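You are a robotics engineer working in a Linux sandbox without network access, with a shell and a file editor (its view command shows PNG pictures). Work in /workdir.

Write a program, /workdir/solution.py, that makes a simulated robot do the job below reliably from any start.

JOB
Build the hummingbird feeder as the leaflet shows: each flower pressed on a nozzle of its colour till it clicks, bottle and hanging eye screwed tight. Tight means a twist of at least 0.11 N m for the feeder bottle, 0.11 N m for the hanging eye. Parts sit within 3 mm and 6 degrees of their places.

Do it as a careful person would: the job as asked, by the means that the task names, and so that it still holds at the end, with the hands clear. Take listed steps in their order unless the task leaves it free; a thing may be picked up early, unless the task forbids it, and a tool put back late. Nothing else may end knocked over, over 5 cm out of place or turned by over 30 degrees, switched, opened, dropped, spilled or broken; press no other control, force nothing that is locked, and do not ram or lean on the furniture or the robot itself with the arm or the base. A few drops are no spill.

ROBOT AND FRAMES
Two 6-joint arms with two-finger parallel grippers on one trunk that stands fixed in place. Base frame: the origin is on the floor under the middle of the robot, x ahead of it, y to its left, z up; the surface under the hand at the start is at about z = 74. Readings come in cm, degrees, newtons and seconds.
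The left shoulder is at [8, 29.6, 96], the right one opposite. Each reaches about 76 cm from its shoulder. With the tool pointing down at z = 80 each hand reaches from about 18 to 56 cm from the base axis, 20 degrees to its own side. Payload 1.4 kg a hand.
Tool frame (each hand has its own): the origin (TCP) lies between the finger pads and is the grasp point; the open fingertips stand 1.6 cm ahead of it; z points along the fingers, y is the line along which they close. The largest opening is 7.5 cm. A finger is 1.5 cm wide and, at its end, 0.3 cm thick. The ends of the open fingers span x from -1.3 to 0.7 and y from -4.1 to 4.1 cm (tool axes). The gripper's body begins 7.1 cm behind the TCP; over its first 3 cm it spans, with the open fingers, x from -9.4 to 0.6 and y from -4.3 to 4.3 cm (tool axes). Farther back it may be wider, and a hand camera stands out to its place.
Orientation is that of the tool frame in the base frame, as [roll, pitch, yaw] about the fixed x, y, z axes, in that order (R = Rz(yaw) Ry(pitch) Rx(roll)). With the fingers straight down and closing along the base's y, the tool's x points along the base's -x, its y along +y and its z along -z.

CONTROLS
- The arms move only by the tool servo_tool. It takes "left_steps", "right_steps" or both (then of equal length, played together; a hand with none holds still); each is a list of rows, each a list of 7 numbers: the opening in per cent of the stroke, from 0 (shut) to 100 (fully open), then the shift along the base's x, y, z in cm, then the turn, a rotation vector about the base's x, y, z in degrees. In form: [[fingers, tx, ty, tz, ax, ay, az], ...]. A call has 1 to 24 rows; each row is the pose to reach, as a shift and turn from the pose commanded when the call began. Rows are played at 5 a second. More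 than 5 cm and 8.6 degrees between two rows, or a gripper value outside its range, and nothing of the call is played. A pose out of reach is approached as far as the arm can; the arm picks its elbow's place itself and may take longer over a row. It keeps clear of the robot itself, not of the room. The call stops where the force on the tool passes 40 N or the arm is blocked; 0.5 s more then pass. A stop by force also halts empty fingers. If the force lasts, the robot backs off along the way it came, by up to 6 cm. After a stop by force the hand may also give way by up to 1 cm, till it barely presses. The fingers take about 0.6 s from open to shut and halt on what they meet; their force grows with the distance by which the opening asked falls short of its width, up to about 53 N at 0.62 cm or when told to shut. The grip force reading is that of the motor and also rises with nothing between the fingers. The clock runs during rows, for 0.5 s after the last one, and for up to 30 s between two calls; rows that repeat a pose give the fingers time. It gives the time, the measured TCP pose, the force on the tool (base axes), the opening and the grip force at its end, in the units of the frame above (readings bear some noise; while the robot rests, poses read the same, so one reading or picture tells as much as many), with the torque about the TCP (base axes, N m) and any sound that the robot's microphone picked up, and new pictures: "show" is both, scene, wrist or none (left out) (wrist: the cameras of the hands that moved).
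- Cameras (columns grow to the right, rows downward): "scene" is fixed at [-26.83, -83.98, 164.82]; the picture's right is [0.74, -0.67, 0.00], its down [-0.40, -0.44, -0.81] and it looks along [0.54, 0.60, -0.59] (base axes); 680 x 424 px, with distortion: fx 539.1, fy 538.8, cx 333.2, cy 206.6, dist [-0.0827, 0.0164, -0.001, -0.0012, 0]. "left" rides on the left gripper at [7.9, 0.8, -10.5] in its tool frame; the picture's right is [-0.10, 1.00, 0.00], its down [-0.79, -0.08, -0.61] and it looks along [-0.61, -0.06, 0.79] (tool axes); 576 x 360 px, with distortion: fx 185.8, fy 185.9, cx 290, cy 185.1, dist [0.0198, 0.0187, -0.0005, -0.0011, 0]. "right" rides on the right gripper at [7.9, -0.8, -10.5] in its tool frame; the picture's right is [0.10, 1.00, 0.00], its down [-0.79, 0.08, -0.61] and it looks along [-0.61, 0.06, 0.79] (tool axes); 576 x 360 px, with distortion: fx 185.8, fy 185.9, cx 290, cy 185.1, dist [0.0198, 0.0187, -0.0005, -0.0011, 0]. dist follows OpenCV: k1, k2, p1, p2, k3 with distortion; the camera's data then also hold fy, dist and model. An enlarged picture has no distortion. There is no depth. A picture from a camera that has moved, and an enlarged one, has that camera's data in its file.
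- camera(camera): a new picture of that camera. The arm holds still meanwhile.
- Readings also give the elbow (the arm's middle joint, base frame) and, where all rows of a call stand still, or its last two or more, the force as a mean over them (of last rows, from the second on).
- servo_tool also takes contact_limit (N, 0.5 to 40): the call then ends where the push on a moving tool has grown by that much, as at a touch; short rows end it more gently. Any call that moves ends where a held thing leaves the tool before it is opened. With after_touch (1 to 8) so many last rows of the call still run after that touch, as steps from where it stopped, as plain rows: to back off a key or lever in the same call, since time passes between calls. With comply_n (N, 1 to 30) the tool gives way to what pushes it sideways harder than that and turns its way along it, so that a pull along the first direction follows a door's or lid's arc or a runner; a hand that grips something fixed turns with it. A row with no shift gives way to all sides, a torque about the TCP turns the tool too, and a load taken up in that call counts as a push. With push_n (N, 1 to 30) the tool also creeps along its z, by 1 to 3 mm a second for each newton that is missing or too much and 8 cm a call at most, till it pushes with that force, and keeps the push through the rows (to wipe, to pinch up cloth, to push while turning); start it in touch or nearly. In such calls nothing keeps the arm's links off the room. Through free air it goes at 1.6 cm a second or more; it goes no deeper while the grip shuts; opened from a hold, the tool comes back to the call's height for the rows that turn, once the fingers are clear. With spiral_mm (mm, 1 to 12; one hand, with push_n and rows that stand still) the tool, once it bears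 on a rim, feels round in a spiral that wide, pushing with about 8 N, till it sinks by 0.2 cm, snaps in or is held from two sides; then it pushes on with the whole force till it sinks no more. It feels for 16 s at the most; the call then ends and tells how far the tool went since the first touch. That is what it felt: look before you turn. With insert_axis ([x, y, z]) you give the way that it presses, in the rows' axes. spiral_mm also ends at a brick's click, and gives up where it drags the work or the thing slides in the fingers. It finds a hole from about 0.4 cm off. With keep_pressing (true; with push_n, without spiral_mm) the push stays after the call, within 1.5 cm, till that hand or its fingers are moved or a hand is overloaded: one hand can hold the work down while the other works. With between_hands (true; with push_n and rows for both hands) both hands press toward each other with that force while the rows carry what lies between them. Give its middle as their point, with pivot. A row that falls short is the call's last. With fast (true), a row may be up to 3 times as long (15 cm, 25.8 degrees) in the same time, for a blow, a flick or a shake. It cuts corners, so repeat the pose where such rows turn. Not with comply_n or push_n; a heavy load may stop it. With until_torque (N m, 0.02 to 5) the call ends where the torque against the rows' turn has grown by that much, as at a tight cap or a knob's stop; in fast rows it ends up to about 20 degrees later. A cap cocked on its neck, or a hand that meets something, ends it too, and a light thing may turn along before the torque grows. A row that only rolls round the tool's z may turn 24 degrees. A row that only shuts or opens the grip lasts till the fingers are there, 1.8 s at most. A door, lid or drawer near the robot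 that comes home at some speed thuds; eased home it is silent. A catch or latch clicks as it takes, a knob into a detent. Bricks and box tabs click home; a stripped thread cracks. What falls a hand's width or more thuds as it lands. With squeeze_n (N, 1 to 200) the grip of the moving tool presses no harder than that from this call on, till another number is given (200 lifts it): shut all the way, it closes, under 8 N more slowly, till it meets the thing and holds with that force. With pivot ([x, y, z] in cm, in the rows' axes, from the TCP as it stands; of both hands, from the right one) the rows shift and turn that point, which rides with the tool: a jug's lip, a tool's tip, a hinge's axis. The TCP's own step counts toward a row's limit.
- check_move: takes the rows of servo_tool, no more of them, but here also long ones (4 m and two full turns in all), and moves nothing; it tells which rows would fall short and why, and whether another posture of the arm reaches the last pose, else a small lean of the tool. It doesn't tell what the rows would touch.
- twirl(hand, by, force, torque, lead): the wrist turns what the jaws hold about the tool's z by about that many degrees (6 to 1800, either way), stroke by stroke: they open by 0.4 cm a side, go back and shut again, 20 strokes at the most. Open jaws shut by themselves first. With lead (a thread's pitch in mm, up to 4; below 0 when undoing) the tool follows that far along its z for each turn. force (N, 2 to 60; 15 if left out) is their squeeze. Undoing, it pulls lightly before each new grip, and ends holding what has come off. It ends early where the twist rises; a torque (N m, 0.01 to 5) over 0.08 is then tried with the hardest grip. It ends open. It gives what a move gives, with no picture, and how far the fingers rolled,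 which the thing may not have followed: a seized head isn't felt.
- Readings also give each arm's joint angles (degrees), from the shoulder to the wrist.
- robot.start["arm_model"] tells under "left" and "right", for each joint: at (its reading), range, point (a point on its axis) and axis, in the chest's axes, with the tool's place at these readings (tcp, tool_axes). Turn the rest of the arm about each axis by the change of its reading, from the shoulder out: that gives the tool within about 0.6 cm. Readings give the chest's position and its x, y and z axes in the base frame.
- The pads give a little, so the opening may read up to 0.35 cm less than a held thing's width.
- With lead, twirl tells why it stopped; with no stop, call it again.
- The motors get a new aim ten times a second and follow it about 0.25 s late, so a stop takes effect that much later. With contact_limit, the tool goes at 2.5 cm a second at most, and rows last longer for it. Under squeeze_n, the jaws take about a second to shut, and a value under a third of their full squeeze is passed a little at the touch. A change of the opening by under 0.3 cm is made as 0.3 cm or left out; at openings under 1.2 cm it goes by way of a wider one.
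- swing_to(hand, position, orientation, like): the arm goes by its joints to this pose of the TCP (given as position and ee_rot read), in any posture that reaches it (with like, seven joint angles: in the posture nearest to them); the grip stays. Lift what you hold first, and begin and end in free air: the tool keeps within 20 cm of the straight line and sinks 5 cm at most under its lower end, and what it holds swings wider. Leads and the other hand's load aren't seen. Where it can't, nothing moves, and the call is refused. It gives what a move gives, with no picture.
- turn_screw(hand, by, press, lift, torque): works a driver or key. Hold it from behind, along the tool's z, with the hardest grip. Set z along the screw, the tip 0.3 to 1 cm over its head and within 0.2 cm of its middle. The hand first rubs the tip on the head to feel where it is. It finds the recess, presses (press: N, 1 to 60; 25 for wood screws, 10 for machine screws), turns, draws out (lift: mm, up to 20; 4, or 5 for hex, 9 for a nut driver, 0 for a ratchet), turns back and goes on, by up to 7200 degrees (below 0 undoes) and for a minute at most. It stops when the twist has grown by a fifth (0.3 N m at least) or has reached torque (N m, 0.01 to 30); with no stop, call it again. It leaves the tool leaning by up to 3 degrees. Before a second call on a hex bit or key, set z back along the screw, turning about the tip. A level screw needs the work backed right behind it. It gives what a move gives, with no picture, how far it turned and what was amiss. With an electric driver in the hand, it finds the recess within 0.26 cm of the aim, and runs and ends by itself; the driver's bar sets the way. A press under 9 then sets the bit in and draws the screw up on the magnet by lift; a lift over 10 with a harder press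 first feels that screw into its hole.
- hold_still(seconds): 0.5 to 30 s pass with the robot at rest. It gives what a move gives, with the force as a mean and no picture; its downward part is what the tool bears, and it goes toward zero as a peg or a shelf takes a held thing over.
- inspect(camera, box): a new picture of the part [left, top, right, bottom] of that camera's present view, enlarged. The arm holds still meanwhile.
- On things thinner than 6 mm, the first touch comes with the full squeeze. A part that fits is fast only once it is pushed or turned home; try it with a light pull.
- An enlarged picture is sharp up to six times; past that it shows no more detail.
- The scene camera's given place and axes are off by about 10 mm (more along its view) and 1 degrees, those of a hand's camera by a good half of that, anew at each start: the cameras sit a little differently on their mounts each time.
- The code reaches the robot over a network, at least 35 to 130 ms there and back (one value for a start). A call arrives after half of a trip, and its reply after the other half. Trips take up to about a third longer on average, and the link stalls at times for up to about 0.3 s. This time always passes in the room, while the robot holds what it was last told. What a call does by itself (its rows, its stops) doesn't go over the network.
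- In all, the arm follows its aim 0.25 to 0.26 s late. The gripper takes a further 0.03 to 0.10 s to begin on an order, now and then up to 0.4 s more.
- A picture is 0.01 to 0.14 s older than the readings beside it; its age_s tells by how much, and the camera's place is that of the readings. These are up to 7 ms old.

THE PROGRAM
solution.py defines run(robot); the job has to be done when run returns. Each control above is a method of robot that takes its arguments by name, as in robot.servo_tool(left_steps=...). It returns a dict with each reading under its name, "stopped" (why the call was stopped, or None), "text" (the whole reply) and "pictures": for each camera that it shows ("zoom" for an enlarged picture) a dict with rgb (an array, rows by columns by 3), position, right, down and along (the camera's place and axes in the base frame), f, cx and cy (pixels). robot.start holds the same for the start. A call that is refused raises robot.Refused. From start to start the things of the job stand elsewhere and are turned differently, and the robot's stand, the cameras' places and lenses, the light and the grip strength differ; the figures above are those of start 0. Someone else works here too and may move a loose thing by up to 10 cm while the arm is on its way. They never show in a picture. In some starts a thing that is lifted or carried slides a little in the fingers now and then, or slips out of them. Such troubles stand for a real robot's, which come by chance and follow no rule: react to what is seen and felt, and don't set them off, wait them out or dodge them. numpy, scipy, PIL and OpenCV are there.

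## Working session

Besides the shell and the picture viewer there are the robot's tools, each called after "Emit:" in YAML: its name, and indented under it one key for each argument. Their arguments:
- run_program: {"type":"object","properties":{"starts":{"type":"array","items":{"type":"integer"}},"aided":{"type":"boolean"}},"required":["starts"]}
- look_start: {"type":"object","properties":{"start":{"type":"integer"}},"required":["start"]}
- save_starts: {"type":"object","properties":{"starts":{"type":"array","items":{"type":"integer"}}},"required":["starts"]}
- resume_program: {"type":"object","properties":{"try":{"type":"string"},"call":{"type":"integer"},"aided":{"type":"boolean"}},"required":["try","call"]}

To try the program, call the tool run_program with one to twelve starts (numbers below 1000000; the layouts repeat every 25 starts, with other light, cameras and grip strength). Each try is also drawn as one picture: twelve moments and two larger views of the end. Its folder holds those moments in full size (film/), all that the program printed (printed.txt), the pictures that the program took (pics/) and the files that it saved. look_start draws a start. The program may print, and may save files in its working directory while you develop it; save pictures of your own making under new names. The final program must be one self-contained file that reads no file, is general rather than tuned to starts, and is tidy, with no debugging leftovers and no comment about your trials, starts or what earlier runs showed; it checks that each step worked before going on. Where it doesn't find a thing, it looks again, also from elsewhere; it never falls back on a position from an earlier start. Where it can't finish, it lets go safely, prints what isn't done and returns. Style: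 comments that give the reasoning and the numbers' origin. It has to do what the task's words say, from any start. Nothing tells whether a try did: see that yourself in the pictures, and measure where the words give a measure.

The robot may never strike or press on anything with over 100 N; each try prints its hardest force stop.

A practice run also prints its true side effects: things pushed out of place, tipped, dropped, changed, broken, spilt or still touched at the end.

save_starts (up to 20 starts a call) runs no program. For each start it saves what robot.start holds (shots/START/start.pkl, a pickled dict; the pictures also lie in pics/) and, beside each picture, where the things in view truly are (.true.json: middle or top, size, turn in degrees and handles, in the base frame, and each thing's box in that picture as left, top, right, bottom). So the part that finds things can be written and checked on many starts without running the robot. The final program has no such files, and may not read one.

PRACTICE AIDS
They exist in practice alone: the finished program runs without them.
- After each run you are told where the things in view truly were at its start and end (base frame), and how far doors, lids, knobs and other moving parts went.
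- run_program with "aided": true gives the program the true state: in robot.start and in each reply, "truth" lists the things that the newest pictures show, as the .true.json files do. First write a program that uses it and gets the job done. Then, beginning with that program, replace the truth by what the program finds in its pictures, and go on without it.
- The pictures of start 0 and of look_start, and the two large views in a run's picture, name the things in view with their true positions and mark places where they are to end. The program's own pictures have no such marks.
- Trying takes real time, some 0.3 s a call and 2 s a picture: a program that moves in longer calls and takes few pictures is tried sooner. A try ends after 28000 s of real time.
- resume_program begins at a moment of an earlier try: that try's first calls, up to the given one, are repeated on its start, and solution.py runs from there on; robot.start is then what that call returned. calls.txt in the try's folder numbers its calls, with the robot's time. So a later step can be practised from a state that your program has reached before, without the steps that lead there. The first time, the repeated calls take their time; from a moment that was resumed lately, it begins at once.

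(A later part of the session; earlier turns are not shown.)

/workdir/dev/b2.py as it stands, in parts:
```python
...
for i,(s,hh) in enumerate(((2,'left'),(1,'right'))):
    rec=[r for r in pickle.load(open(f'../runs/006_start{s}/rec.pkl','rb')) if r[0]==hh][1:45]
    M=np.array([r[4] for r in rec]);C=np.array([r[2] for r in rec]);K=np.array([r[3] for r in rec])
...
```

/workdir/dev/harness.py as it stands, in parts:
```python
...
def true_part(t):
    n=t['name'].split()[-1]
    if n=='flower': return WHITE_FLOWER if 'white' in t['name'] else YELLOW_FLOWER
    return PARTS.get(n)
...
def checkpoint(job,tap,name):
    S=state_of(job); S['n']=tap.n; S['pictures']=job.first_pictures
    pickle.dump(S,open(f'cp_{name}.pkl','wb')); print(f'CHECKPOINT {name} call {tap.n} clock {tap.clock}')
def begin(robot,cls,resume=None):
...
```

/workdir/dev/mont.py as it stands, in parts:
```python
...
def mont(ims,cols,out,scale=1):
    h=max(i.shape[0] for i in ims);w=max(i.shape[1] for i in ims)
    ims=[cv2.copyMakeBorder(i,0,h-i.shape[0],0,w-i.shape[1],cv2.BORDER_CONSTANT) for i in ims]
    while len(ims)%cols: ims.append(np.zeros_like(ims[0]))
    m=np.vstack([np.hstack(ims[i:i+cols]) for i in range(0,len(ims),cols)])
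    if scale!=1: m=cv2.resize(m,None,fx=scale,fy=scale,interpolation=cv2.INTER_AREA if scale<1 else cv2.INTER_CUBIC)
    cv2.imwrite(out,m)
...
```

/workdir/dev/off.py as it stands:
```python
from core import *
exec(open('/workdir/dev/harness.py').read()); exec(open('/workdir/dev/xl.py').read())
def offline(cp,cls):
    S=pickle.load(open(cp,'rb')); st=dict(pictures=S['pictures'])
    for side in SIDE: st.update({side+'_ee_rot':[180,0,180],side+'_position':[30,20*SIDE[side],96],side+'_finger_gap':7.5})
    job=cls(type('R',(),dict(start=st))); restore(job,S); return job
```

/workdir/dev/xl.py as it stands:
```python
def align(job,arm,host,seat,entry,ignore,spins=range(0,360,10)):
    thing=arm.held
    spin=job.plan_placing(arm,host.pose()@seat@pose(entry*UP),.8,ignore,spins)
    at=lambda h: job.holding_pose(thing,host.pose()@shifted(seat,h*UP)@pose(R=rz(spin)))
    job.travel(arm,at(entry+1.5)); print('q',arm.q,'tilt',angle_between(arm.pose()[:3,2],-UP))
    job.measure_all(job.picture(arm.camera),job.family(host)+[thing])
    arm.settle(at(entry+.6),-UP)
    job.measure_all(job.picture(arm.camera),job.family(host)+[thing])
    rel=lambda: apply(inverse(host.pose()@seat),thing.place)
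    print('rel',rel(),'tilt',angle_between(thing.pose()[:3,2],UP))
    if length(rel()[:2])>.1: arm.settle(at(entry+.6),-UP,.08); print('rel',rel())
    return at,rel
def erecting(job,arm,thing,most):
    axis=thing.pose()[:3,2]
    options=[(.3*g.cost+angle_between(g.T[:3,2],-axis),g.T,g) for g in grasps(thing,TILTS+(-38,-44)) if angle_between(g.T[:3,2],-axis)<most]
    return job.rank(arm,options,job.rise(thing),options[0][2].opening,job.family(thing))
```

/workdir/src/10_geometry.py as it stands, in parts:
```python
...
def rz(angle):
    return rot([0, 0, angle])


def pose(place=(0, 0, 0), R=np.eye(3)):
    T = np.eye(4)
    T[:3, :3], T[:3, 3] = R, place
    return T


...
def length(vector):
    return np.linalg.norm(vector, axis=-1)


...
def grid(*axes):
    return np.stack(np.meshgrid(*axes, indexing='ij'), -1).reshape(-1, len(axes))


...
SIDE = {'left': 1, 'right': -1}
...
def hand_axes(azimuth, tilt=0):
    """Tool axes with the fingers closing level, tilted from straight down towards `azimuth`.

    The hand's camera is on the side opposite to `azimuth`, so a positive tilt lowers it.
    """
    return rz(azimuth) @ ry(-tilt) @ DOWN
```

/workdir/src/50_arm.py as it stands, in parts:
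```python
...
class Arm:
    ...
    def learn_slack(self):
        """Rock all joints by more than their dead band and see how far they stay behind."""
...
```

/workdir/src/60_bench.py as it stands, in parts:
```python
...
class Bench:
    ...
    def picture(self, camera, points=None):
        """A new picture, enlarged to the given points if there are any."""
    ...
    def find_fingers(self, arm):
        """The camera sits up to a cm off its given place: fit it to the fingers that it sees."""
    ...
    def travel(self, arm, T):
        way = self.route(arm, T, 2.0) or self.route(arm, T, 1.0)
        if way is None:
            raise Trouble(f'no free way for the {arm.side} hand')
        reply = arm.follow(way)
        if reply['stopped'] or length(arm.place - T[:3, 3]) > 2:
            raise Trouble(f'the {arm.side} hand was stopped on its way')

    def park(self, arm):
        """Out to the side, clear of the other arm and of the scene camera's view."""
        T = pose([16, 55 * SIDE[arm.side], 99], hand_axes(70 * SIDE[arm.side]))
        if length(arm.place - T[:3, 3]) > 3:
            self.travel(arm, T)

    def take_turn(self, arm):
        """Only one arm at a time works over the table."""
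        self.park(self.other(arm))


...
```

```bash
cd /workdir; ls shots/0 shots/0/pics; cat shots/0/pics/*scene.true.json | head -c 3500; echo; ls runs; ls runs/009_start10 runs/009_start10/pics | head -50; cat dev/mont.py
```

```text
shots/0:
pics
start.pkl

shots/0/pics:
000_left.json
000_left.png
000_left.true.json
000_right.json
000_right.png
000_right.true.json
000_scene.json
000_scene.png
000_scene.true.json
{"time_s": 0.0, "things": [{"name": "feeder basin", "centre": [38.7, 4.9, 76.7], "size": [17.3, 17.3, 5.4], "yaw": 156.0, "tilt": 0, "foot_top_z": [74.0, 79.4], "box": [279, 210, 324, 252]}, {"name": "feeder cover", "centre": [63.2, 15.6, 74.9], "size": [12.9, 12.9, 1.8], "yaw": -13.0, "tilt": 0, "foot_top_z": [74.0, 75.8], "box": [309, 169, 353, 194]}, {"name": "rain hood", "centre": [45.3, -20.0, 75.7], "size": [12.4, 12.4, 3.4], "yaw": -130.0, "tilt": 0, "foot_top_z": [74.0, 77.4], "box": [350, 252, 402, 287]}, {"name": "ant cup", "centre": [36.1, -39.9, 75.0], "size": [4.4, 4.4, 2.0], "yaw": -93.0, "tilt": 0, "foot_top_z": [74.0, 76.0], "box": [403, 321, 426, 345]}, {"name": "yellow feeder flower", "centre": [45.0, 56.8, 75.0], "size": [3.2, 3.0, 2.1], "yaw": -57.0, "tilt": 0, "foot_top_z": [74.0, 76.1], "box": [199, 144, 209, 154]}, {"name": "white feeder flower", "centre": [45.2, 45.6, 75.0], "size": [3.2, 3.0, 2.1], "yaw": -168.0, "tilt": 0, "foot_top_z": [74.0, 76.1], "box": [219, 157, 229, 167]}, {"name": "yellow feeder flower", "centre": [38.5, 47.5, 75.0], "size": [3.2, 3.0, 2.1], "yaw": 39.0, "tilt": 0, "foot_top_z": [74.0, 76.1], "box": [197, 162, 208, 172]}, {"name": "white feeder flower", "centre": [44.2, 38.9, 75.0], "size": [3.2, 3.0, 2.1], "yaw": -29.0, "tilt": 0, "foot_top_z": [74.0, 76.1], "box": [228, 166, 239, 176]}, {"name": "yellow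 feeder flower", "centre": [58.6, 44.0, 75.0], "size": [3.2, 3.0, 2.1], "yaw": 159.0, "tilt": 0, "foot_top_z": [74.0, 76.1]}, {"name": "white feeder flower", "centre": [76.9, 33.6, 75.0], "size": [3.2, 3.0, 2.1], "yaw": -88.0, "tilt": 0, "foot_top_z": [74.0, 76.1], "box": [320, 136, 330, 146]}, {"name": "feeder bottle", "centre": [64.3, -22.4, 76.8], "size": [5.6, 5.6, 16.6], "yaw": 136.0, "tilt": 90, "foot_top_z": [74.0, 79.6], "box": [402, 220, 468, 242]}, {"name": "hanging eye", "centre": [59.1, -10.8, 74.9], "size": [2.6, 2.4, 4.0], "yaw": -77.0, "tilt": 106, "foot_top_z": [73.2, 76.6], "box": [380, 217, 394, 232]}]}
002_start6
003_start6
004_start3
005_start10
005_start3
005_start6
006_start1
006_start2
007_start3
007_start8
008_start8
009_start10
010_start10
011_start10
012_start10
013_start10
014_start10
015_start10
016_start10
017_start10
018_start10
019_start10
020_start10
021_start10
022_start10
023_start10
024_start10
runs/009_start10:
calls.txt
cp_cal.pkl
film
film.png
ov
pics
printed.txt
solution.py

runs/009_start10/pics:
000_left.json
000_left.png
000_right.json
000_right.png
000_scene.json
000_scene.png
004_scene.json
004_scene.png
012_zoom.json
012_zoom.png
015_zoom.json
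015_zoom.png
017_left.json
017_left.png
020_left.json
020_left.png
022_left.json
022_left.png
032_zoom.json
032_zoom.png
035_zoom.json
035_zoom.png
037_right.json
037_right.png
040_right.json
040_right.png
042_right.json
042_right.png
045_scene.json
045_scene.png
import sys,pickle,cv2,numpy as np,fnmatch
def mont(ims,cols,out,scale=1):
    h=max(i.shape[0] for i in ims);w=max(i.shape[1] for i in ims)
    ims=[cv2.copyMakeBorder(i,0,h-i.shape[0],0,w-i.shape[1],cv2.BORDER_CONSTANT) for i in ims]
    while len(ims)%cols: ims.append(np.zeros_like(ims[0]))
    m=np.vstack([np.hstack(ims[i:i+cols]) for i in range(0,len(ims),cols)])
    if scale!=1: m=cv2.resize(m,None,fx=scale,fy=scale,interpolation=cv2.INTER_AREA if scale<1 else cv2.INTER_CUBIC)
    cv2.imwrite(out,m)
if __name__=='__main__':
    L=pickle.load(open(sys.argv[1]+'/log.pkl','rb'));ims=[]
    for e in L:
        if any(fnmatch.fnmatch(e['name'],p) for p in sys.argv[4:]):
            im=e['pic']['rgb'][...,::-1].copy();cv2.putText(im,e['name'],(4,16),0,.55,(0,255,255),1);ims.append(im)
    mont(ims,int(sys.argv[2]),'/workdir/pics/a.png',float(sys.argv[3]))
```

View /workdir/start0/pics/000_scene.png

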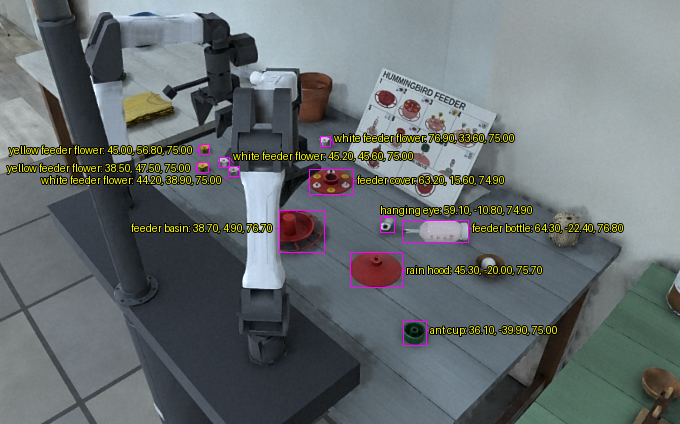

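```bash
cd /workdir; python3 - <<'E'
import sys; sys.path.insert(0,'dev')
from mont import mont
import cv2
ims=[cv2.resize(cv2.imread(f'runs/009_start10/pics/{n}.png'),(520,325)) for n in ('017_left','020_left','022_left','037_right','040_right','042_right')]
mont(ims,3,'pics/a.png')
E
cat runs/009_start10/printed.txt | tail -22; cat runs/009_start10/calls.txt | tail -5
```

```text
      fit[36] scene white flower n18 q0.33 s1.1 d[-0.09 -0.14  0.28  0.12  0.19  0.15] sd[0.2  0.55 0.41] -> [0.18 0.54 0.38]
      fit[36] scene yellow flower n29 q0.79 s1.3 d[-0.1  -0.03  0.18  0.15  0.06  0.12] sd[0.24 0.54 0.37] -> [0.21 0.54 0.35]
      fit[36] scene white flower n26 q0.65 s0.7 d[-0.07  0.03  0.16  0.06  0.1   0.22] sd[0.24 0.64 0.41] -> [0.13 0.61 0.34]
      fit[36] scene yellow flower n29 q0.83 s0.7 d[-0.01  0.04  0.08  0.08  0.    0.03] sd[0.21 0.55 0.33] -> [0.18 0.55 0.32]
      fit[36] scene white flower n26 q0.69 s0.4 d[-0.04  0.02  0.    0.01  0.    0.01] sd[0.24 0.56 0.32] -> [0.22 0.56 0.32]
      fit[36] scene yellow flower n27 q0.93 s0.3 d[ 0.03 -0.01 -0.02 -0.01 -0.02  0.02] sd[0.19 0.58 0.32] -> [0.17 0.57 0.31]
      fit[36] scene hanging eye n21 q0.76 s0.3 d[-0.01  0.01  0.02 -0.05 -0.11  0.13] sd[0.18 0.44 0.37] -> [0.17 0.43 0.36]
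    basin true [34.2, 1.1, 76.7] -49.0 0 err [-0.34 -0.07 -0.01] axis 0.1
    cover true [63.6, 5.3, 74.9] 80.0 0 err [-0.58  0.07 -0.03] axis 0.0
    hood true [63.2, -15.2, 75.7] -91.0 0 err [-0.42  0.21 -0.02] axis 0.0
    ant cup true [42.8, -22.2, 75.0] -12.0 0 err [-0.41  0.16 -0.02] axis 0.0
    yellow flower true [58.8, 18.0, 75.0] -136.0 0 err [-0.48  0.04 -0.01] axis 0.0
    white flower true [32.9, 17.4, 75.0] -37.0 0 err [-0.3  -0.15 -0.02] axis 0.0
    yellow flower true [56.0, 31.7, 75.0] 20.0 0 err [-0.59  0.04 -0.02] axis 0.0
    white flower true [28.5, 37.0, 75.0] 98.0 0 err [-0.42  0.01 -0.02] axis 0.0
    yellow flower true [50.8, 41.0, 75.0] -179.0 0 err [-0.58 -0.03 -0.03] axis 0.0
    white flower true [67.6, 35.3, 75.0] 25.0 0 err [-0.6   0.06 -0.02] axis 0.0
    bottle true [38.5, -34.3, 76.8] 39.0 90 err [-0.2   0.3   0.01] axis 0.1
    hanging eye true [51.7, -10.0, 74.9] -126.0 106 err [-0.36  0.15  0.05] axis 1.0
CHECKPOINT cal call 36 clock 60.5
stat {'servo_tool': [24.0, 45.0], 'camera': [8.0, 7.0], 'inspect': [4.0, 3.0], 'fit': [70.0, 1.0]} real 58

32 51.6 s camera
33 54.4 s servo_tool
34 54.5 s camera
35 60.5 s servo_tool
36 60.6 s camera
```

View /workdir/pics/a.png

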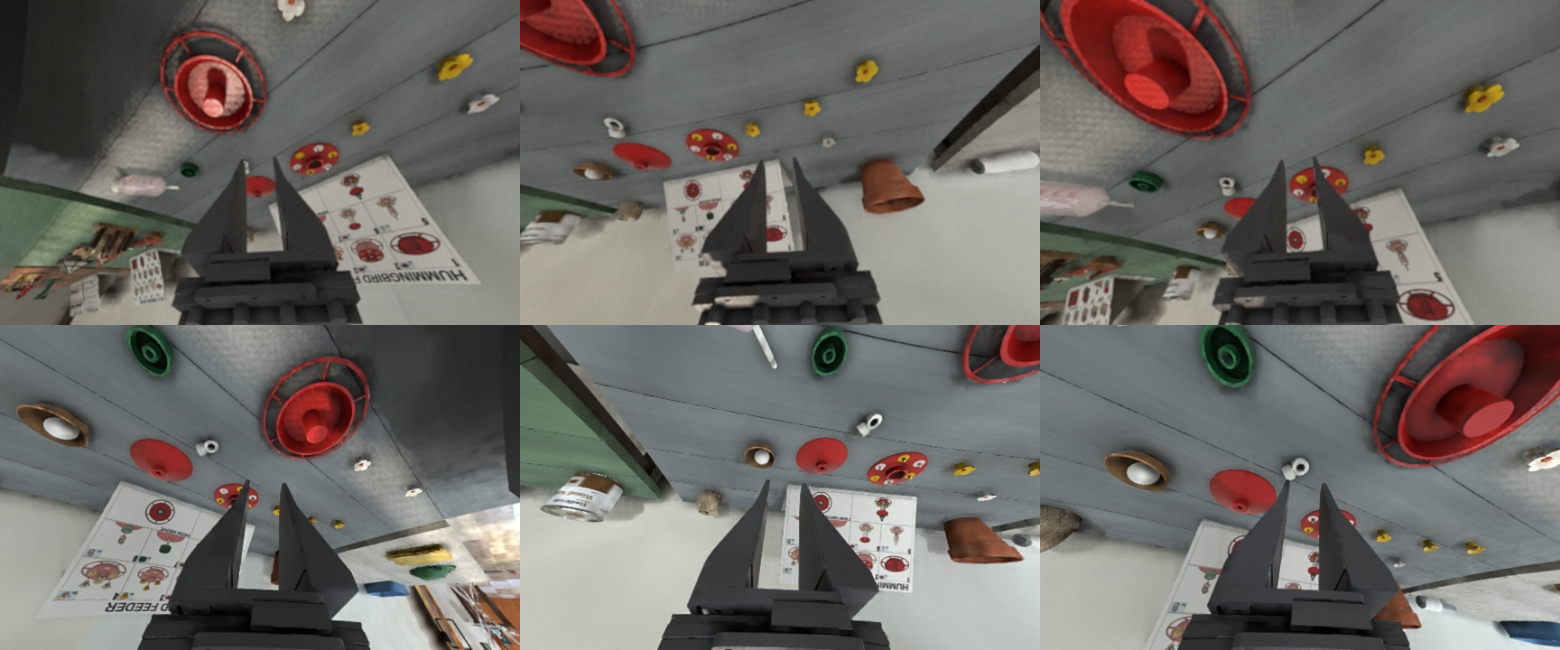

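```bash
cd /workdir; cat > dev/x10.py <<'E'
def experiment(robot):
    job,tap=begin(robot,Bench); REC=[]; TRUTH=[]; TRACE[0]=False
    def rec(label,camera,points=None):
        v=job.picture(camera,points); TRUTH.append(tap.truth)
        REC.append(dict(label=label,cam=camera.name,pic=v.picture,q=[a.q for a in job.arms],gap=[a.gap for a in job.arms]))
    PATCH=[grid([x-19,x+19],[y-23,y+23],[74]) for x in (35,65) for y in (-39,0,39)]
    for arm in job.arms: job.park(arm)
    rec('scene',job.scene)
    for i,p in enumerate(PATCH): rec(f'patch{i}',job.scene,p)
    for arm in job.arms:
        s=SIDE[arm.side]; job.take_turn(arm)
        def view_pose(bearing,r,z,tilt,roll=0): return pose(np.r_[arm.foot[:2,3],0]+rz(bearing)@[r,0,z],hand_axes(bearing,tilt)@rz(roll))
        job.travel(arm,view_pose(25*s,34,97,0)); arm.learn_slack(); print(arm.slack,arm.bias)
        print('fingers',job.find_fingers(arm),job.beliefs.x[arm.camera.own])
        for i,(b,r,z,tilt) in enumerate(((25*s,34,97,0),(-5*s,42,99,15),(-40*s,36,97,5),(-25*s,46,90,10))):
            if i: job.travel(arm,view_pose(b,r,z,tilt))
            rec(f'{arm.side}{i}',arm.camera)
            if i==1:
                for y in (-20,20): rec(f'{arm.side}z',arm.camera,grid([55,80],[30*s+y-22,30*s+y+22],[74]))
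        rec('scene2',job.scene)
    pickle.dump((REC,TRUTH),open('rec.pkl','wb')); checkpoint(job,tap,'cal')
E
dev/mk x10.py
```

```text
(no output)
```

Emit:
run_program:
  starts: [25,26,27,28,29,30,31,32,33,34,35,36]
  aided: true

```text
start 25: the program ran to its end; ended at 47 s after 48 calls; force stops 0; side effects: none; picture: runs/025_start25/film.png
truly, at the start (base frame, cm): feeder basin middle [38.7, 4.9, 76.7], turned 156.0 degrees; feeder cover middle [63.3, 15.6, 74.9], turned -13.0 degrees; rain hood middle [45.3, -20.0, 75.7], turned -130.0 degrees; ant cup middle [36.1, -39.9, 75.0], turned -93.0 degrees; yellow feeder flower middle [45.0, 56.8, 75.0], turned -57.0 degrees; white feeder flower middle [45.2, 45.6, 75.0], turned -168.0 degrees; yellow feeder flower middle [38.6, 47.5, 75.0], turned 39.0 degrees; white feeder flower middle [44.3, 38.8, 75.0], turned -29.0 degrees; yellow feeder flower middle [58.6, 44.0, 75.0], turned 159.0 degrees; white feeder flower middle [76.9, 33.6, 75.0], turned -88.0 degrees; feeder bottle middle [64.3, -22.4, 76.8], turned 136.0 degrees; hanging eye middle [59.1, -10.8, 74.9], turned -77.0 degrees
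truly, at the end (base frame, cm): feeder basin middle [38.7, 4.9, 76.7], turned 156.0 degrees; feeder cover middle [63.3, 15.6, 74.9], turned -13.0 degrees; rain hood middle [45.3, -20.0, 75.7], turned -130.0 degrees; ant cup middle [36.1, -39.9, 75.0], turned -93.0 degrees; yellow feeder flower middle [45.0, 56.8, 75.0], turned -57.0 degrees; white feeder flower middle [45.2, 45.6, 75.0], turned -168.0 degrees; yellow feeder flower middle [38.6, 47.5, 75.0], turned 39.0 degrees; white feeder flower middle [44.3, 38.8, 75.0], turned -29.0 degrees; yellow feeder flower middle [58.6, 44.0, 75.0], turned 159.0 degrees; white feeder flower middle [76.9, 33.6, 75.0], turned -88.0 degrees; feeder bottle middle [64.3, -22.4, 76.8], turned 136.0 degrees; hanging eye middle [59.1, -10.8, 74.9], turned -77.0 degrees; table football ball middle [64.2, -39.2, 76.3], turned 98.0 degrees; small wooden dish middle [64.6, -39.5, 75.4], turned -71.0 degrees; leaflet middle [84.9, 1.2, 87.3], turned -92.0 degrees
CHECKPOINT cal call 48 clock 47.2
stat {'route': [11.0, 0.0], 'servo_tool': [23.0, 42.0], 'camera': [11.0, 13.0], 'inspect': [14.0, 16.0], 'fit': [4.0, 0.0]} real 71

start 26: the program ran to its end; ended at 46 s after 48 calls; force stops 0; side effects: none; picture: runs/025_start26/film.png
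truly, at the start (base frame, cm): feeder basin middle [62.2, -7.7, 76.7], turned -106.0 degrees; feeder cover middle [63.9, 15.2, 74.9], turned 158.0 degrees; rain hood middle [61.2, -27.7, 75.7], turned -99.0 degrees; ant cup middle [45.8, -34.8, 75.0], turned -55.0 degrees; yellow feeder flower middle [35.8, 11.2, 75.0], turned -41.0 degrees; white feeder flower middle [50.1, 17.3, 75.0], turned -37.0 degrees; yellow feeder flower middle [52.2, 8.3, 75.0], turned 4.0 degrees; white feeder flower middle [55.3, 32.7, 75.0], turned -81.0 degrees; yellow feeder flower middle [62.5, 35.7, 75.0], turned 91.0 degrees; white feeder flower middle [53.9, 42.4, 75.0], turned 50.0 degrees; feeder bottle middle [37.6, -3.7, 76.8], turned -157.0 degrees; hanging eye middle [45.3, -15.1, 74.9], turned 149.0 degrees
truly, at the end (base frame, cm): feeder basin middle [62.2, -7.7, 76.7], turned -106.0 degrees; feeder cover middle [63.9, 15.2, 74.9], turned 158.0 degrees; rain hood middle [61.2, -27.7, 75.7], turned -99.0 degrees; ant cup middle [45.8, -34.8, 75.0], turned -55.0 degrees; yellow feeder flower middle [35.8, 11.2, 75.0], turned -41.0 degrees; white feeder flower middle [50.1, 17.3, 75.0], turned -37.0 degrees; yellow feeder flower middle [52.2, 8.3, 75.0], turned 4.0 degrees; white feeder flower middle [55.3, 32.7, 75.0], turned -81.0 degrees; yellow feeder flower middle [62.5, 35.7, 75.0], turned 91.0 degrees; white feeder flower middle [53.9, 42.4, 75.0], turned 50.0 degrees; feeder bottle middle [37.6, -3.7, 76.8], turned -157.0 degrees; hanging eye middle [45.3, -15.1, 74.9], turned 149.0 degrees; table football ball middle [74.1, -43.1, 76.3], turned 110.0 degrees; small wooden dish middle [74.5, -43.3, 75.4], turned -59.0 degrees
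CHECKPOINT cal call 48 clock 46.0
stat {'route': [11.0, 0.0], 'servo_tool': [23.0, 44.0], 'camera': [11.0, 13.0], 'inspect': [14.0, 15.0], 'fit': [4.0, 0.0]} real 73

start 27: the program ran to its end; ended at 45 s after 48 calls; force stops 0; side effects: none; picture: runs/025_start27/film.png
truly, at the start (base frame, cm): feeder basin middle [43.0, -6.8, 76.7], turned 4.0 degrees; feeder cover middle [41.7, 10.9, 74.9], turned 177.0 degrees; rain hood middle [74.2, -31.1, 75.7], turned 179.0 degrees; ant cup middle [38.2, -21.2, 75.0], turned -99.0 degrees; yellow feeder flower middle [50.8, 22.6, 75.0], turned 18.0 degrees; white feeder flower middle [68.2, 5.8, 75.0], turned -26.0 degrees; yellow feeder flower middle [54.4, 28.5, 75.0], turned -79.0 degrees; white feeder flower middle [73.0, 27.0, 75.0], turned 163.0 degrees; yellow feeder flower middle [75.5, 4.5, 75.0], turned -94.0 degrees; white feeder flower middle [42.0, 30.0, 75.0], turned -72.0 degrees; feeder bottle middle [55.7, -24.4, 76.8], turned -29.0 degrees; hanging eye middle [58.9, -5.2, 74.9], turned 68.0 degrees; table football ball middle [55.7, -38.2, 76.3], turned 45.0 degrees; small wooden dish middle [55.7, -38.7, 75.4], turned -124.0 degrees
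truly, at the end (base frame, cm): feeder basin middle [43.0, -6.8, 76.7], turned 4.0 degrees; feeder cover middle [41.7, 10.9, 74.9], turned 177.0 degrees; rain hood middle [74.2, -31.1, 75.7], turned 179.0 degrees; ant cup middle [38.2, -21.2, 75.0], turned -99.0 degrees; yellow feeder flower middle [50.8, 22.6, 75.0], turned 18.0 degrees; white feeder flower middle [68.2, 5.8, 75.0], turned -26.0 degrees; yellow feeder flower middle [54.4, 28.5, 75.0], turned -79.0 degrees; white feeder flower middle [73.0, 27.0, 75.0], turned 163.0 degrees; yellow feeder flower middle [75.5, 4.5, 75.0], turned -94.0 degrees; white feeder flower middle [42.0, 30.0, 75.0], turned -72.0 degrees; feeder bottle middle [55.7, -24.4, 76.8], turned -29.0 degrees; hanging eye middle [58.9, -5.2, 74.9], turned 68.0 degrees; table football ball middle [55.7, -38.2, 76.3], turned 45.0 degrees; small wooden dish middle [55.7, -38.7, 75.4], turned -124.0 degrees; leaflet middle [90.2, 1.3, 87.3], turned -90.0 degrees
CHECKPOINT cal call 48 clock 44.6
stat {'route': [11.0, 0.0], 'servo_tool': [23.0, 39.0], 'camera': [11.0, 10.0], 'inspect': [14.0, 11.0], 'fit': [4.0, 0.0]} real 62

start 28: the program ran to its end; ended at 46 s after 48 calls; force stops 0; side effects: none; picture: runs/025_start28/film.png
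truly, at the start (base frame, cm): feeder basin middle [61.8, -6.8, 76.7], turned 103.0 degrees; feeder cover middle [25.2, 13.7, 74.9], turned 97.0 degrees; rain hood middle [58.2, -29.1, 75.7], turned 145.0 degrees; ant cup middle [45.5, -15.5, 75.0], turned -95.0 degrees; yellow feeder flower middle [55.3, 17.5, 75.0], turned 125.0 degrees; white feeder flower middle [49.1, 18.7, 75.0], turned 147.0 degrees; yellow feeder flower middle [35.0, 27.0, 75.0], turned 122.0 degrees; white feeder flower middle [48.7, 29.5, 75.0], turned 0.0 degrees; yellow feeder flower middle [62.1, 24.2, 75.0], turned -54.0 degrees; white feeder flower middle [63.5, 31.5, 75.0], turned -48.0 degrees; feeder bottle middle [39.1, 1.2, 76.8], turned 7.0 degrees; hanging eye middle [43.4, -23.1, 74.9], turned 13.0 degrees
truly, at the end (base frame, cm): feeder basin middle [61.8, -6.8, 76.7], turned 103.0 degrees; feeder cover middle [25.2, 13.7, 74.9], turned 97.0 degrees; rain hood middle [58.2, -29.1, 75.7], turned 145.0 degrees; ant cup middle [45.5, -15.5, 75.0], turned -95.0 degrees; yellow feeder flower middle [55.3, 17.5, 75.0], turned 125.0 degrees; white feeder flower middle [49.1, 18.7, 75.0], turned 147.0 degrees; yellow feeder flower middle [35.0, 27.0, 75.0], turned 122.0 degrees; white feeder flower middle [48.7, 29.5, 75.0], turned 0.0 degrees; yellow feeder flower middle [62.1, 24.2, 75.0], turned -54.0 degrees; white feeder flower middle [63.5, 31.5, 75.0], turned -48.0 degrees; feeder bottle middle [39.1, 1.2, 76.8], turned 7.0 degrees; hanging eye middle [43.4, -23.1, 74.9], turned 13.0 degrees; leaflet middle [84.6, -8.2, 87.3], turned -88.0 degrees; table football ball middle [52.7, -51.7, 76.3], turned 50.0 degrees; small wooden dish middle [52.8, -52.1, 75.4], turned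 -119.0 degrees
CHECKPOINT cal call 48 clock 46.1
stat {'route': [11.0, 0.0], 'servo_tool': [23.0, 41.0], 'camera': [11.0, 10.0], 'inspect': [14.0, 11.0], 'fit': [4.0, 0.0]} real 62

start 29: the program ran to its end; ended at 45 s after 48 calls; force stops 0; side effects: none; picture: runs/025_start29/film.png
truly, at the start (base frame, cm): feeder basin middle [51.1, -4.9, 76.7], turned -92.0 degrees; feeder cover middle [45.2, 17.5, 74.9], turned -79.0 degrees; rain hood middle [53.6, -23.8, 75.7], turned 177.0 degrees; ant cup middle [30.3, -45.2, 75.0], turned 130.0 degrees; yellow feeder flower middle [38.7, 4.5, 75.0], turned 105.0 degrees; white feeder flower middle [54.0, 43.7, 75.0], turned -56.0 degrees; yellow feeder flower middle [68.9, 37.1, 75.0], turned 170.0 degrees; white feeder flower middle [63.4, 7.7, 75.0], turned -9.0 degrees; yellow feeder flower middle [56.6, 26.1, 75.0], turned -1.0 degrees; white feeder flower middle [62.2, 13.0, 75.0], turned 3.0 degrees; feeder bottle middle [30.0, -3.3, 76.8], turned -94.0 degrees; hanging eye middle [44.1, -45.9, 74.9], turned 167.0 degrees
truly, at the end (base frame, cm): feeder basin middle [51.1, -4.9, 76.7], turned -92.0 degrees; feeder cover middle [45.2, 17.5, 74.9], turned -79.0 degrees; rain hood middle [53.6, -23.8, 75.7], turned 177.0 degrees; ant cup middle [30.3, -45.2, 75.0], turned 130.0 degrees; yellow feeder flower middle [38.7, 4.5, 75.0], turned 105.0 degrees; white feeder flower middle [54.0, 43.7, 75.0], turned -56.0 degrees; yellow feeder flower middle [68.9, 37.1, 75.0], turned 170.0 degrees; white feeder flower middle [63.4, 7.7, 75.0], turned -9.0 degrees; yellow feeder flower middle [56.6, 26.1, 75.0], turned -1.0 degrees; white feeder flower middle [62.2, 13.0, 75.0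], turned 3.0 degrees; feeder bottle middle [30.0, -3.3, 76.8], turned -94.0 degrees; hanging eye middle [44.1, -45.9, 74.9], turned 167.0 degrees; leaflet middle [82.6, -5.6, 87.3], turned -84.0 degrees; table football ball middle [53.9, -49.9, 76.3], turned 61.0 degrees; small wooden dish middle [54.1, -50.3, 75.4], turned -108.0 degrees
CHECKPOINT cal call 48 clock 44.8
stat {'route': [11.0, 0.0], 'servo_tool': [23.0, 41.0], 'camera': [11.0, 13.0], 'inspect': [14.0, 16.0], 'fit': [4.0, 0.0]} real 71

start 30: the program ran to its end; ended at 48 s after 48 calls; force stops 0; side effects: none; picture: runs/025_start30/film.png
truly, at the start (base frame, cm): feeder basin middle [61.2, -4.2, 76.7], turned 86.0 degrees; feeder cover middle [53.9, 34.1, 74.9], turned 80.0 degrees; rain hood middle [59.6, -23.8, 75.7], turned -88.0 degrees; ant cup middle [30.5, -40.2, 75.0], turned -118.0 degrees; yellow feeder flower middle [35.4, 11.4, 75.0], turned -21.0 degrees; white feeder flower middle [29.3, 40.2, 75.0], turned -134.0 degrees; yellow feeder flower middle [37.5, 34.5, 75.0], turned 133.0 degrees; white feeder flower middle [49.5, 52.0, 75.0], turned -120.0 degrees; yellow feeder flower middle [48.8, 21.1, 75.0], turned -90.0 degrees; white feeder flower middle [64.2, 17.9, 75.0], turned -41.0 degrees; feeder bottle middle [43.0, 7.3, 76.8], turned 145.0 degrees; hanging eye middle [45.3, -11.4, 74.9], turned 129.0 degrees; table football ball middle [54.6, -37.1, 76.3], turned 80.0 degrees; small wooden dish middle [54.9, -37.5, 75.4], turned -88.0 degrees
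truly, at the end (base frame, cm): feeder basin middle [61.2, -4.2, 76.7], turned 86.0 degrees; feeder cover middle [53.9, 34.1, 74.9], turned 80.0 degrees; rain hood middle [59.6, -23.8, 75.7], turned -88.0 degrees; ant cup middle [30.5, -40.2, 75.0], turned -118.0 degrees; yellow feeder flower middle [35.4, 11.4, 75.0], turned -21.0 degrees; white feeder flower middle [29.3, 40.2, 75.0], turned -134.0 degrees; yellow feeder flower middle [37.5, 34.5, 75.0], turned 133.0 degrees; white feeder flower middle [49.5, 52.0, 75.0], turned -120.0 degrees; yellow feeder flower middle [48.8, 21.1, 75.0], turned -90.0 degrees; white feeder flower middle [64.2, 17.9, 75.0], turned -41.0 degrees; feeder bottle middle [43.0, 7.3, 76.8], turned 145.0 degrees; hanging eye middle [45.3, -11.4, 74.9], turned 129.0 degrees; table football ball middle [54.6, -37.1, 76.3], turned 80.0 degrees; small wooden dish middle [54.9, -37.5, 75.4], turned -88.0 degrees; leaflet middle [84.4, 13.4, 87.3], turned -94.0 degrees
CHECKPOINT cal call 48 clock 48.0
stat {'route': [11.0, 0.0], 'servo_tool': [23.0, 42.0], 'camera': [11.0, 11.0], 'inspect': [14.0, 10.0], 'fit': [4.0, 0.0]} real 63

start 31: the program ran to its end; ended at 45 s after 48 calls; force stops 0; side effects: none; picture: runs/025_start31/film.png
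truly, at the start (base frame, cm): feeder basin middle [44.9, -8.2, 76.7], turned 62.0 degrees; feeder cover middle [60.9, 18.3, 74.9], turned 101.0 degrees; rain hood middle [61.2, -33.7, 75.7], turned -153.0 degrees; ant cup middle [48.8, -40.1, 75.0], turned 78.0 degrees; yellow feeder flower middle [66.7, 30.2, 75.0], turned 81.0 degrees; white feeder flower middle [49.4, 31.7, 75.0], turned 103.0 degrees; yellow feeder flower middle [49.4, 15.8, 75.0], turned 14.0 degrees; white feeder flower middle [30.6, 37.4, 75.0], turned 125.0 degrees; yellow feeder flower middle [47.4, 24.7, 75.0], turned 106.0 degrees; white feeder flower middle [56.4, 47.7, 75.0], turned -52.0 degrees; feeder bottle middle [39.8, -38.9, 76.8], turned -16.0 degrees; hanging eye middle [45.1, -23.8, 74.9], turned 4.0 degrees
truly, at the end (base frame, cm): feeder basin middle [44.9, -8.2, 76.7], turned 62.0 degrees; feeder cover middle [60.9, 18.3, 74.9], turned 101.0 degrees; rain hood middle [61.2, -33.7, 75.7], turned -153.0 degrees; ant cup middle [48.8, -40.1, 75.0], turned 78.0 degrees; yellow feeder flower middle [66.7, 30.2, 75.0], turned 81.0 degrees; white feeder flower middle [49.4, 31.7, 75.0], turned 103.0 degrees; yellow feeder flower middle [49.4, 15.8, 75.0], turned 14.0 degrees; white feeder flower middle [30.6, 37.4, 75.0], turned 125.0 degrees; yellow feeder flower middle [47.4, 24.7, 75.0], turned 106.0 degrees; white feeder flower middle [56.4, 47.7, 75.0], turned -52.0 degrees; feeder bottle middle [39.8, -38.9, 76.8], turned -16.0 degrees; hanging eye middle [45.1, -23.8, 74.9], turned 4.0 degrees; leaflet middle [82.1, -9.0, 87.3], turned -94.0 degrees; table football ball middle [62.2, -48.5, 76.3], turned 70.0 degrees; small wooden dish middle [62.4, -48.9, 75.4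], turned -99.0 degrees
CHECKPOINT cal call 48 clock 44.6
stat {'route': [11.0, 0.0], 'servo_tool': [23.0, 43.0], 'camera': [11.0, 13.0], 'inspect': [14.0, 17.0], 'fit': [4.0, 0.0]} real 73

start 32: the program ran to its end; ended at 49 s after 48 calls; force stops 0; side effects: none; picture: runs/025_start32/film.png
truly, at the start (base frame, cm): feeder basin middle [46.3, -11.7, 76.7], turned 175.0 degrees; feeder cover middle [39.0, 10.6, 74.9], turned -145.0 degrees; rain hood middle [68.1, -31.3, 75.7], turned 6.0 degrees; ant cup middle [52.1, -49.5, 75.0], turned 6.0 degrees; yellow feeder flower middle [58.2, 17.6, 75.0], turned 16.0 degrees; white feeder flower middle [53.0, 4.3, 75.0], turned -59.0 degrees; yellow feeder flower middle [66.0, -3.7, 75.0], turned 115.0 degrees; white feeder flower middle [50.4, 25.5, 75.0], turned 174.0 degrees; yellow feeder flower middle [71.7, 1.5, 75.0], turned 171.0 degrees; white feeder flower middle [49.1, 33.1, 75.0], turned -163.0 degrees; feeder bottle middle [45.6, -37.8, 76.8], turned -160.0 degrees; hanging eye middle [65.6, -20.0, 74.9], turned -110.0 degrees; folded yellow t-shirt middle [47.5, 77.5, 77.1], turned -89.0 degrees
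truly, at the end (base frame, cm): feeder basin middle [46.3, -11.7, 76.7], turned 175.0 degrees; feeder cover middle [39.0, 10.6, 74.9], turned -145.0 degrees; rain hood middle [68.1, -31.3, 75.7], turned 6.0 degrees; ant cup middle [52.1, -49.5, 75.0], turned 6.0 degrees; yellow feeder flower middle [58.2, 17.6, 75.0], turned 16.0 degrees; white feeder flower middle [53.0, 4.3, 75.0], turned -59.0 degrees; yellow feeder flower middle [66.0, -3.7, 75.0], turned 115.0 degrees; white feeder flower middle [50.4, 25.5, 75.0], turned 174.0 degrees; yellow feeder flower middle [71.7, 1.5, 75.0], turned 171.0 degrees; white feeder flower middle [49.1, 33.1, 75.0], turned -163.0 degrees; feeder bottle middle [45.6, -37.8, 76.8], turned -160.0 degrees; hanging eye middle [65.6, -20.0, 74.9], turned -110.0 degrees; leaflet middle [88.2, -4.4, 87.3], turned -94.0 degrees; folded yellow t-shirt middle [47.5, 77.5, 77.1], turned -89.0 degrees
CHECKPOINT cal call 48 clock 48.2
stat {'route': [11.0, 0.0], 'servo_tool': [23.0, 42.0], 'camera': [11.0, 11.0], 'inspect': [14.0, 12.0], 'fit': [4.0, 0.0]} real 65

start 33: the program ran to its end; ended at 44 s after 48 calls; force stops 0; side effects: none; picture: runs/025_start33/film.png
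truly, at the start (base frame, cm): feeder basin middle [60.8, -3.9, 76.7], turned -176.0 degrees; feeder cover middle [54.4, 16.6, 74.9], turned 69.0 degrees; rain hood middle [58.7, -23.7, 75.7], turned -90.0 degrees; ant cup middle [29.8, -33.6, 75.0], turned 44.0 degrees; yellow feeder flower middle [68.9, 8.9, 75.0], turned -8.0 degrees; white feeder flower middle [32.4, 31.2, 75.0], turned 135.0 degrees; yellow feeder flower middle [23.6, 31.1, 75.0], turned 162.0 degrees; white feeder flower middle [48.1, 47.3, 75.0], turned -146.0 degrees; yellow feeder flower middle [41.8, 5.3, 75.0], turned 110.0 degrees; white feeder flower middle [52.1, 38.1, 75.0], turned 31.0 degrees; feeder bottle middle [41.9, -7.1, 76.8], turned -52.0 degrees; hanging eye middle [39.6, -45.7, 74.9], turned -89.0 degrees; table football ball middle [50.7, -43.8, 76.3], turned 100.0 degrees; small wooden dish middle [51.1, -44.0, 75.4], turned -68.0 degrees
truly, at the end (base frame, cm): feeder basin middle [60.8, -3.9, 76.7], turned -176.0 degrees; feeder cover middle [54.4, 16.6, 74.9], turned 69.0 degrees; rain hood middle [58.7, -23.7, 75.7], turned -90.0 degrees; ant cup middle [29.8, -33.6, 75.0], turned 44.0 degrees; yellow feeder flower middle [68.9, 8.9, 75.0], turned -8.0 degrees; white feeder flower middle [32.4, 31.2, 75.0], turned 135.0 degrees; yellow feeder flower middle [23.6, 31.1, 75.0], turned 162.0 degrees; white feeder flower middle [48.1, 47.3, 75.0], turned -146.0 degrees; yellow feeder flower middle [41.8, 5.3, 75.0], turned 110.0 degrees; white feeder flower middle [52.1, 38.1, 75.0], turned 31.0 degrees; feeder bottle middle [41.9, -7.1, 76.8], turned -52.0 degrees; hanging eye middle [39.6, -45.7, 74.9], turned -89.0 degrees; table football ball middle [50.7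, -43.8, 76.3], turned 100.0 degrees; small wooden dish middle [51.1, -44.0, 75.4], turned -68.0 degrees; leaflet middle [83.6, 1.7, 87.3], turned -94.0 degrees
CHECKPOINT cal call 48 clock 44.1
stat {'route': [11.0, 0.0], 'servo_tool': [23.0, 45.0], 'camera': [11.0, 17.0], 'inspect': [14.0, 15.0], 'fit': [4.0, 0.0]} real 78

start 34: the program ran to its end; ended at 49 s after 48 calls; force stops 0; side effects: none; picture: runs/025_start34/film.png
truly, at the start (base frame, cm): feeder basin middle [47.9, -17.1, 76.7], turned -90.0 degrees; feeder cover middle [37.9, 2.7, 74.9], turned -100.0 degrees; rain hood middle [61.1, -41.6, 75.7], turned -99.0 degrees; ant cup middle [32.1, -23.2, 75.0], turned -47.0 degrees; yellow feeder flower middle [43.5, 21.8, 75.0], turned -154.0 degrees; white feeder flower middle [41.2, 32.2, 75.0], turned -60.0 degrees; yellow feeder flower middle [53.3, 7.1, 75.0], turned -143.0 degrees; white feeder flower middle [65.8, 10.7, 75.0], turned -33.0 degrees; yellow feeder flower middle [64.2, -6.6, 75.0], turned 110.0 degrees; white feeder flower middle [59.7, 24.6, 75.0], turned 33.0 degrees; feeder bottle middle [44.2, -30.4, 76.8], turned 50.0 degrees; hanging eye middle [35.2, -45.2, 74.9], turned -10.0 degrees; table football ball middle [44.5, -46.5, 76.3], turned 80.0 degrees
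truly, at the end (base frame, cm): feeder basin middle [47.9, -17.1, 76.7], turned -90.0 degrees; feeder cover middle [37.9, 2.7, 74.9], turned -100.0 degrees; rain hood middle [61.1, -41.6, 75.7], turned -99.0 degrees; ant cup middle [32.1, -23.2, 75.0], turned -47.0 degrees; yellow feeder flower middle [43.5, 21.8, 75.0], turned -154.0 degrees; white feeder flower middle [41.2, 32.2, 75.0], turned -60.0 degrees; yellow feeder flower middle [53.3, 7.1, 75.0], turned -143.0 degrees; white feeder flower middle [65.8, 10.7, 75.0], turned -33.0 degrees; yellow feeder flower middle [64.2, -6.6, 75.0], turned 110.0 degrees; white feeder flower middle [59.7, 24.6, 75.0], turned 33.0 degrees; feeder bottle middle [44.2, -30.4, 76.8], turned 50.0 degrees; hanging eye middle [35.2, -45.2, 74.9], turned -10.0 degrees; leaflet middle [83.3, -22.5, 87.3], turned -81.0 degrees; table football ball middle [44.5, -46.5, 76.3], turned 80.0 degrees; small wooden dish middle [44.8, -46.9, 75.4], turned -89.0 degrees; folded yellow t-shirt middle [42.5, 77.5, 77.1], turned -89.0 degrees
CHECKPOINT cal call 48 clock 48.2
stat {'route': [11.0, 0.0], 'servo_tool': [23.0, 48.0], 'camera': [11.0, 16.0], 'inspect': [14.0, 18.0], 'fit': [4.0, 0.0]} real 83

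start 35: the program ran to its end; ended at 44 s after 48 calls; force stops 0; side effects: none; picture: runs/025_start35/film.png
truly, at the start (base frame, cm): feeder basin middle [34.2, 1.1, 76.7], turned -49.0 degrees; feeder cover middle [63.6, 5.3, 74.9], turned 80.0 degrees; rain hood middle [63.2, -15.3, 75.7], turned -91.0 degrees; ant cup middle [42.8, -22.2, 75.0], turned -12.0 degrees; yellow feeder flower middle [58.8, 18.0, 75.0], turned -136.0 degrees; white feeder flower middle [32.9, 17.4, 75.0], turned -37.0 degrees; yellow feeder flower middle [56.0, 31.7, 75.0], turned 20.0 degrees; white feeder flower middle [28.5, 37.0, 75.0], turned 98.0 degrees; yellow feeder flower middle [50.8, 41.0, 75.0], turned -179.0 degrees; white feeder flower middle [67.6, 35.3, 75.0], turned 25.0 degrees; feeder bottle middle [38.5, -34.3, 76.8], turned 39.0 degrees; hanging eye middle [51.7, -10.0, 74.9], turned -126.0 degrees; table football ball middle [63.6, -29.8, 76.3], turned 59.0 degrees; small wooden dish middle [63.8, -30.2, 75.4], turned -109.0 degrees
truly, at the end (base frame, cm): feeder basin middle [34.2, 1.1, 76.7], turned -49.0 degrees; feeder cover middle [63.6, 5.3, 74.9], turned 80.0 degrees; rain hood middle [63.2, -15.3, 75.7], turned -91.0 degrees; ant cup middle [42.8, -22.2, 75.0], turned -12.0 degrees; yellow feeder flower middle [58.8, 18.0, 75.0], turned -136.0 degrees; white feeder flower middle [32.9, 17.4, 75.0], turned -37.0 degrees; yellow feeder flower middle [56.0, 31.7, 75.0], turned 20.0 degrees; white feeder flower middle [28.5, 37.0, 75.0], turned 98.0 degrees; yellow feeder flower middle [50.8, 41.0, 75.0], turned -179.0 degrees; white feeder flower middle [67.6, 35.3, 75.0], turned 25.0 degrees; feeder bottle middle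 [38.5, -34.3, 76.8], turned 39.0 degrees; hanging eye middle [51.7, -10.0, 74.9], turned -126.0 degrees; table football ball middle [63.6, -29.8, 76.3], turned 59.0 degrees; small wooden dish middle [63.8, -30.2, 75.4], turned -109.0 degrees; leaflet middle [84.6, 0.5, 87.3], turned -86.0 degrees
CHECKPOINT cal call 48 clock 44.3
stat {'route': [11.0, 0.0], 'servo_tool': [23.0, 45.0], 'camera': [11.0, 17.0], 'inspect': [14.0, 17.0], 'fit': [4.0, 0.0]} real 80

start 36: the program ran to its end; ended at 46 s after 48 calls; force stops 0; side effects: none; picture: runs/025_start36/film.png
truly, at the start (base frame, cm): feeder basin middle [38.1, -2.0, 76.7], turned 98.0 degrees; feeder cover middle [59.1, -5.6, 74.9], turned -139.0 degrees; rain hood middle [69.1, -41.7, 75.7], turned 175.0 degrees; ant cup middle [51.8, -40.9, 75.0], turned -108.0 degrees; yellow feeder flower middle [48.9, 29.3, 75.0], turned 145.0 degrees; white feeder flower middle [37.8, 34.1, 75.0], turned -48.0 degrees; yellow feeder flower middle [61.3, 18.7, 75.0], turned 61.0 degrees; white feeder flower middle [58.1, 25.1, 75.0], turned -35.0 degrees; yellow feeder flower middle [41.6, 18.7, 75.0], turned -102.0 degrees; white feeder flower middle [60.3, 9.6, 75.0], turned 97.0 degrees; feeder bottle middle [48.7, -25.6, 76.8], turned 10.0 degrees; hanging eye middle [42.7, -16.6, 74.9], turned -151.0 degrees; table football ball middle [55.3, -53.2, 76.3], turned 115.0 degrees
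truly, at the end (base frame, cm): feeder basin middle [38.1, -2.0, 76.7], turned 98.0 degrees; feeder cover middle [59.1, -5.6, 74.9], turned -139.0 degrees; rain hood middle [69.1, -41.7, 75.7], turned 175.0 degrees; ant cup middle [51.8, -40.9, 75.0], turned -108.0 degrees; yellow feeder flower middle [48.9, 29.3, 75.0], turned 145.0 degrees; white feeder flower middle [37.8, 34.1, 75.0], turned -48.0 degrees; yellow feeder flower middle [61.3, 18.7, 75.0], turned 61.0 degrees; white feeder flower middle [58.1, 25.1, 75.0], turned -35.0 degrees; yellow feeder flower middle [41.6, 18.7, 75.0], turned -102.0 degrees; white feeder flower middle [60.3, 9.6, 75.0], turned 97.0 degrees; feeder bottle middle [48.7, -25.6, 76.8], turned 10.0 degrees; hanging eye middle [42.7, -16.6, 74.9], turned -151.0 degrees; leaflet middle [82.8, -10.2, 87.3], turned -90.0 degrees; folded yellow t-shirt middle [42.5, 82.5, 77.1], turned -89.0 degrees; table football ball middle [55.3, -53.2, 76.3], turned 115.0 degrees
CHECKPOINT cal call 48 clock 45.8
stat {'route': [11.0, 0.0], 'servo_tool': [23.0, 45.0], 'camera': [11.0, 14.0], 'inspect': [14.0, 17.0], 'fit': [4.0, 0.0]} real 77
```

```bash
cd /workdir
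cat > dev/rec.py <<'E'
from off import *
def load(s):
    d=glob.glob(f'/workdir/runs/025_start{s}')[0]; REC,TR=pickle.load(open(d+'/rec.pkl','rb')); T=[]
    for tr in TR:
        for t in tr or []:
            if not any(k['name']==t['name'] and length(np.subtract(k['centre'],t['centre']))<1 for k in T): T.append(t)
    return d,REC,T
E
cd dev; python3 - <<'E'
from rec import *
ims=[]
for s in range(25,37):
    d,REC,T=load(s)
    print(s,len([t for t in T if true_part(t)]),[(t['name'],t['size'],t.get('foot_top_z')) for t in T if not true_part(t) and s in(25,34)], REC[0]['pic']['position'],[round(r['pic']['f']) for r in REC[1:7]])
    ims.append(cv2.resize(REC[0]['pic']['rgb'][...,::-1],(476,297)))
mont(ims,4,'../pics/a.png')
E
```

```text
25 12 [('corner post', [2.0, 2.0, 11.4], [74.6, 86.0]), ('leaflet', [42.0, 19.3, 26.5], [74.0, 100.5]), ('table football ball', [3.3, 3.3, 3.4], [73.4, 79.2]), ('small wooden dish', [7.2, 7.0, 2.9], [74.0, 76.9]), ('corner post', [2.0, 2.0, 11.4], [74.6, 86.0])] [  8.64  81.54 203.15] [1482, 1200, 994, 1623, 1335, 1050]
26 12 [] [ 34.84 -56.28 162.18] [1008, 817, 1182, 813, 906, 1305]
27 12 [] [ 17.52  51.04 172.42] [1130, 844, 1072, 1276, 958, 952]
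28 12 [] [  8.69  61.39 194.32] [1282, 1016, 1237, 1440, 1160, 934]
29 12 [] [   8.28 -113.03  165.23] [1156, 1618, 2243, 1153, 1764, 2243]
30 12 [] [ 35.08  83.3  155.5 ] [1785, 1223, 771, 1845, 1266, 753]
31 12 [] [ 20.91 -86.69 116.92] [773, 1278, 1782, 870, 1234, 1713]
32 12 [] [ 33.89  56.15 164.45] [1236, 846, 1050, 1345, 922, 955]
33 12 [] [  6.17 145.57 177.98] [2875, 2186, 1526, 2700, 2262, 1625]
34 12 [('table football ball', [3.3, 3.3, 3.4], [73.4, 79.2]), ('small wooden dish', [7.2, 7.0, 2.9], [74.0, 76.9]), ('folded yellow t-shirt', [18.9, 22.9, 2.1], [76.1, 78.2]), ('folded yellow t-shirt', [18.9, 22.9, 2.1], [73.8, 76.2]), ('clay plant pot', [15.5, 15.5, 14.0], [74.0, 88.0]), ('leaflet', [42.0, 19.3, 26.5], [74.0, 100.5])] [ 31.21 -96.93 185.66] [1132, 1365, 1810, 1019, 1448, 1927]
35 12 [] [ 22.72 -81.65 185.38] [1316, 1228, 1667, 1125, 1300, 1756]
36 12 [] [-26.46 -80.53 232.47] [1215, 1426, 1650, 1408, 1633, 1866]
```

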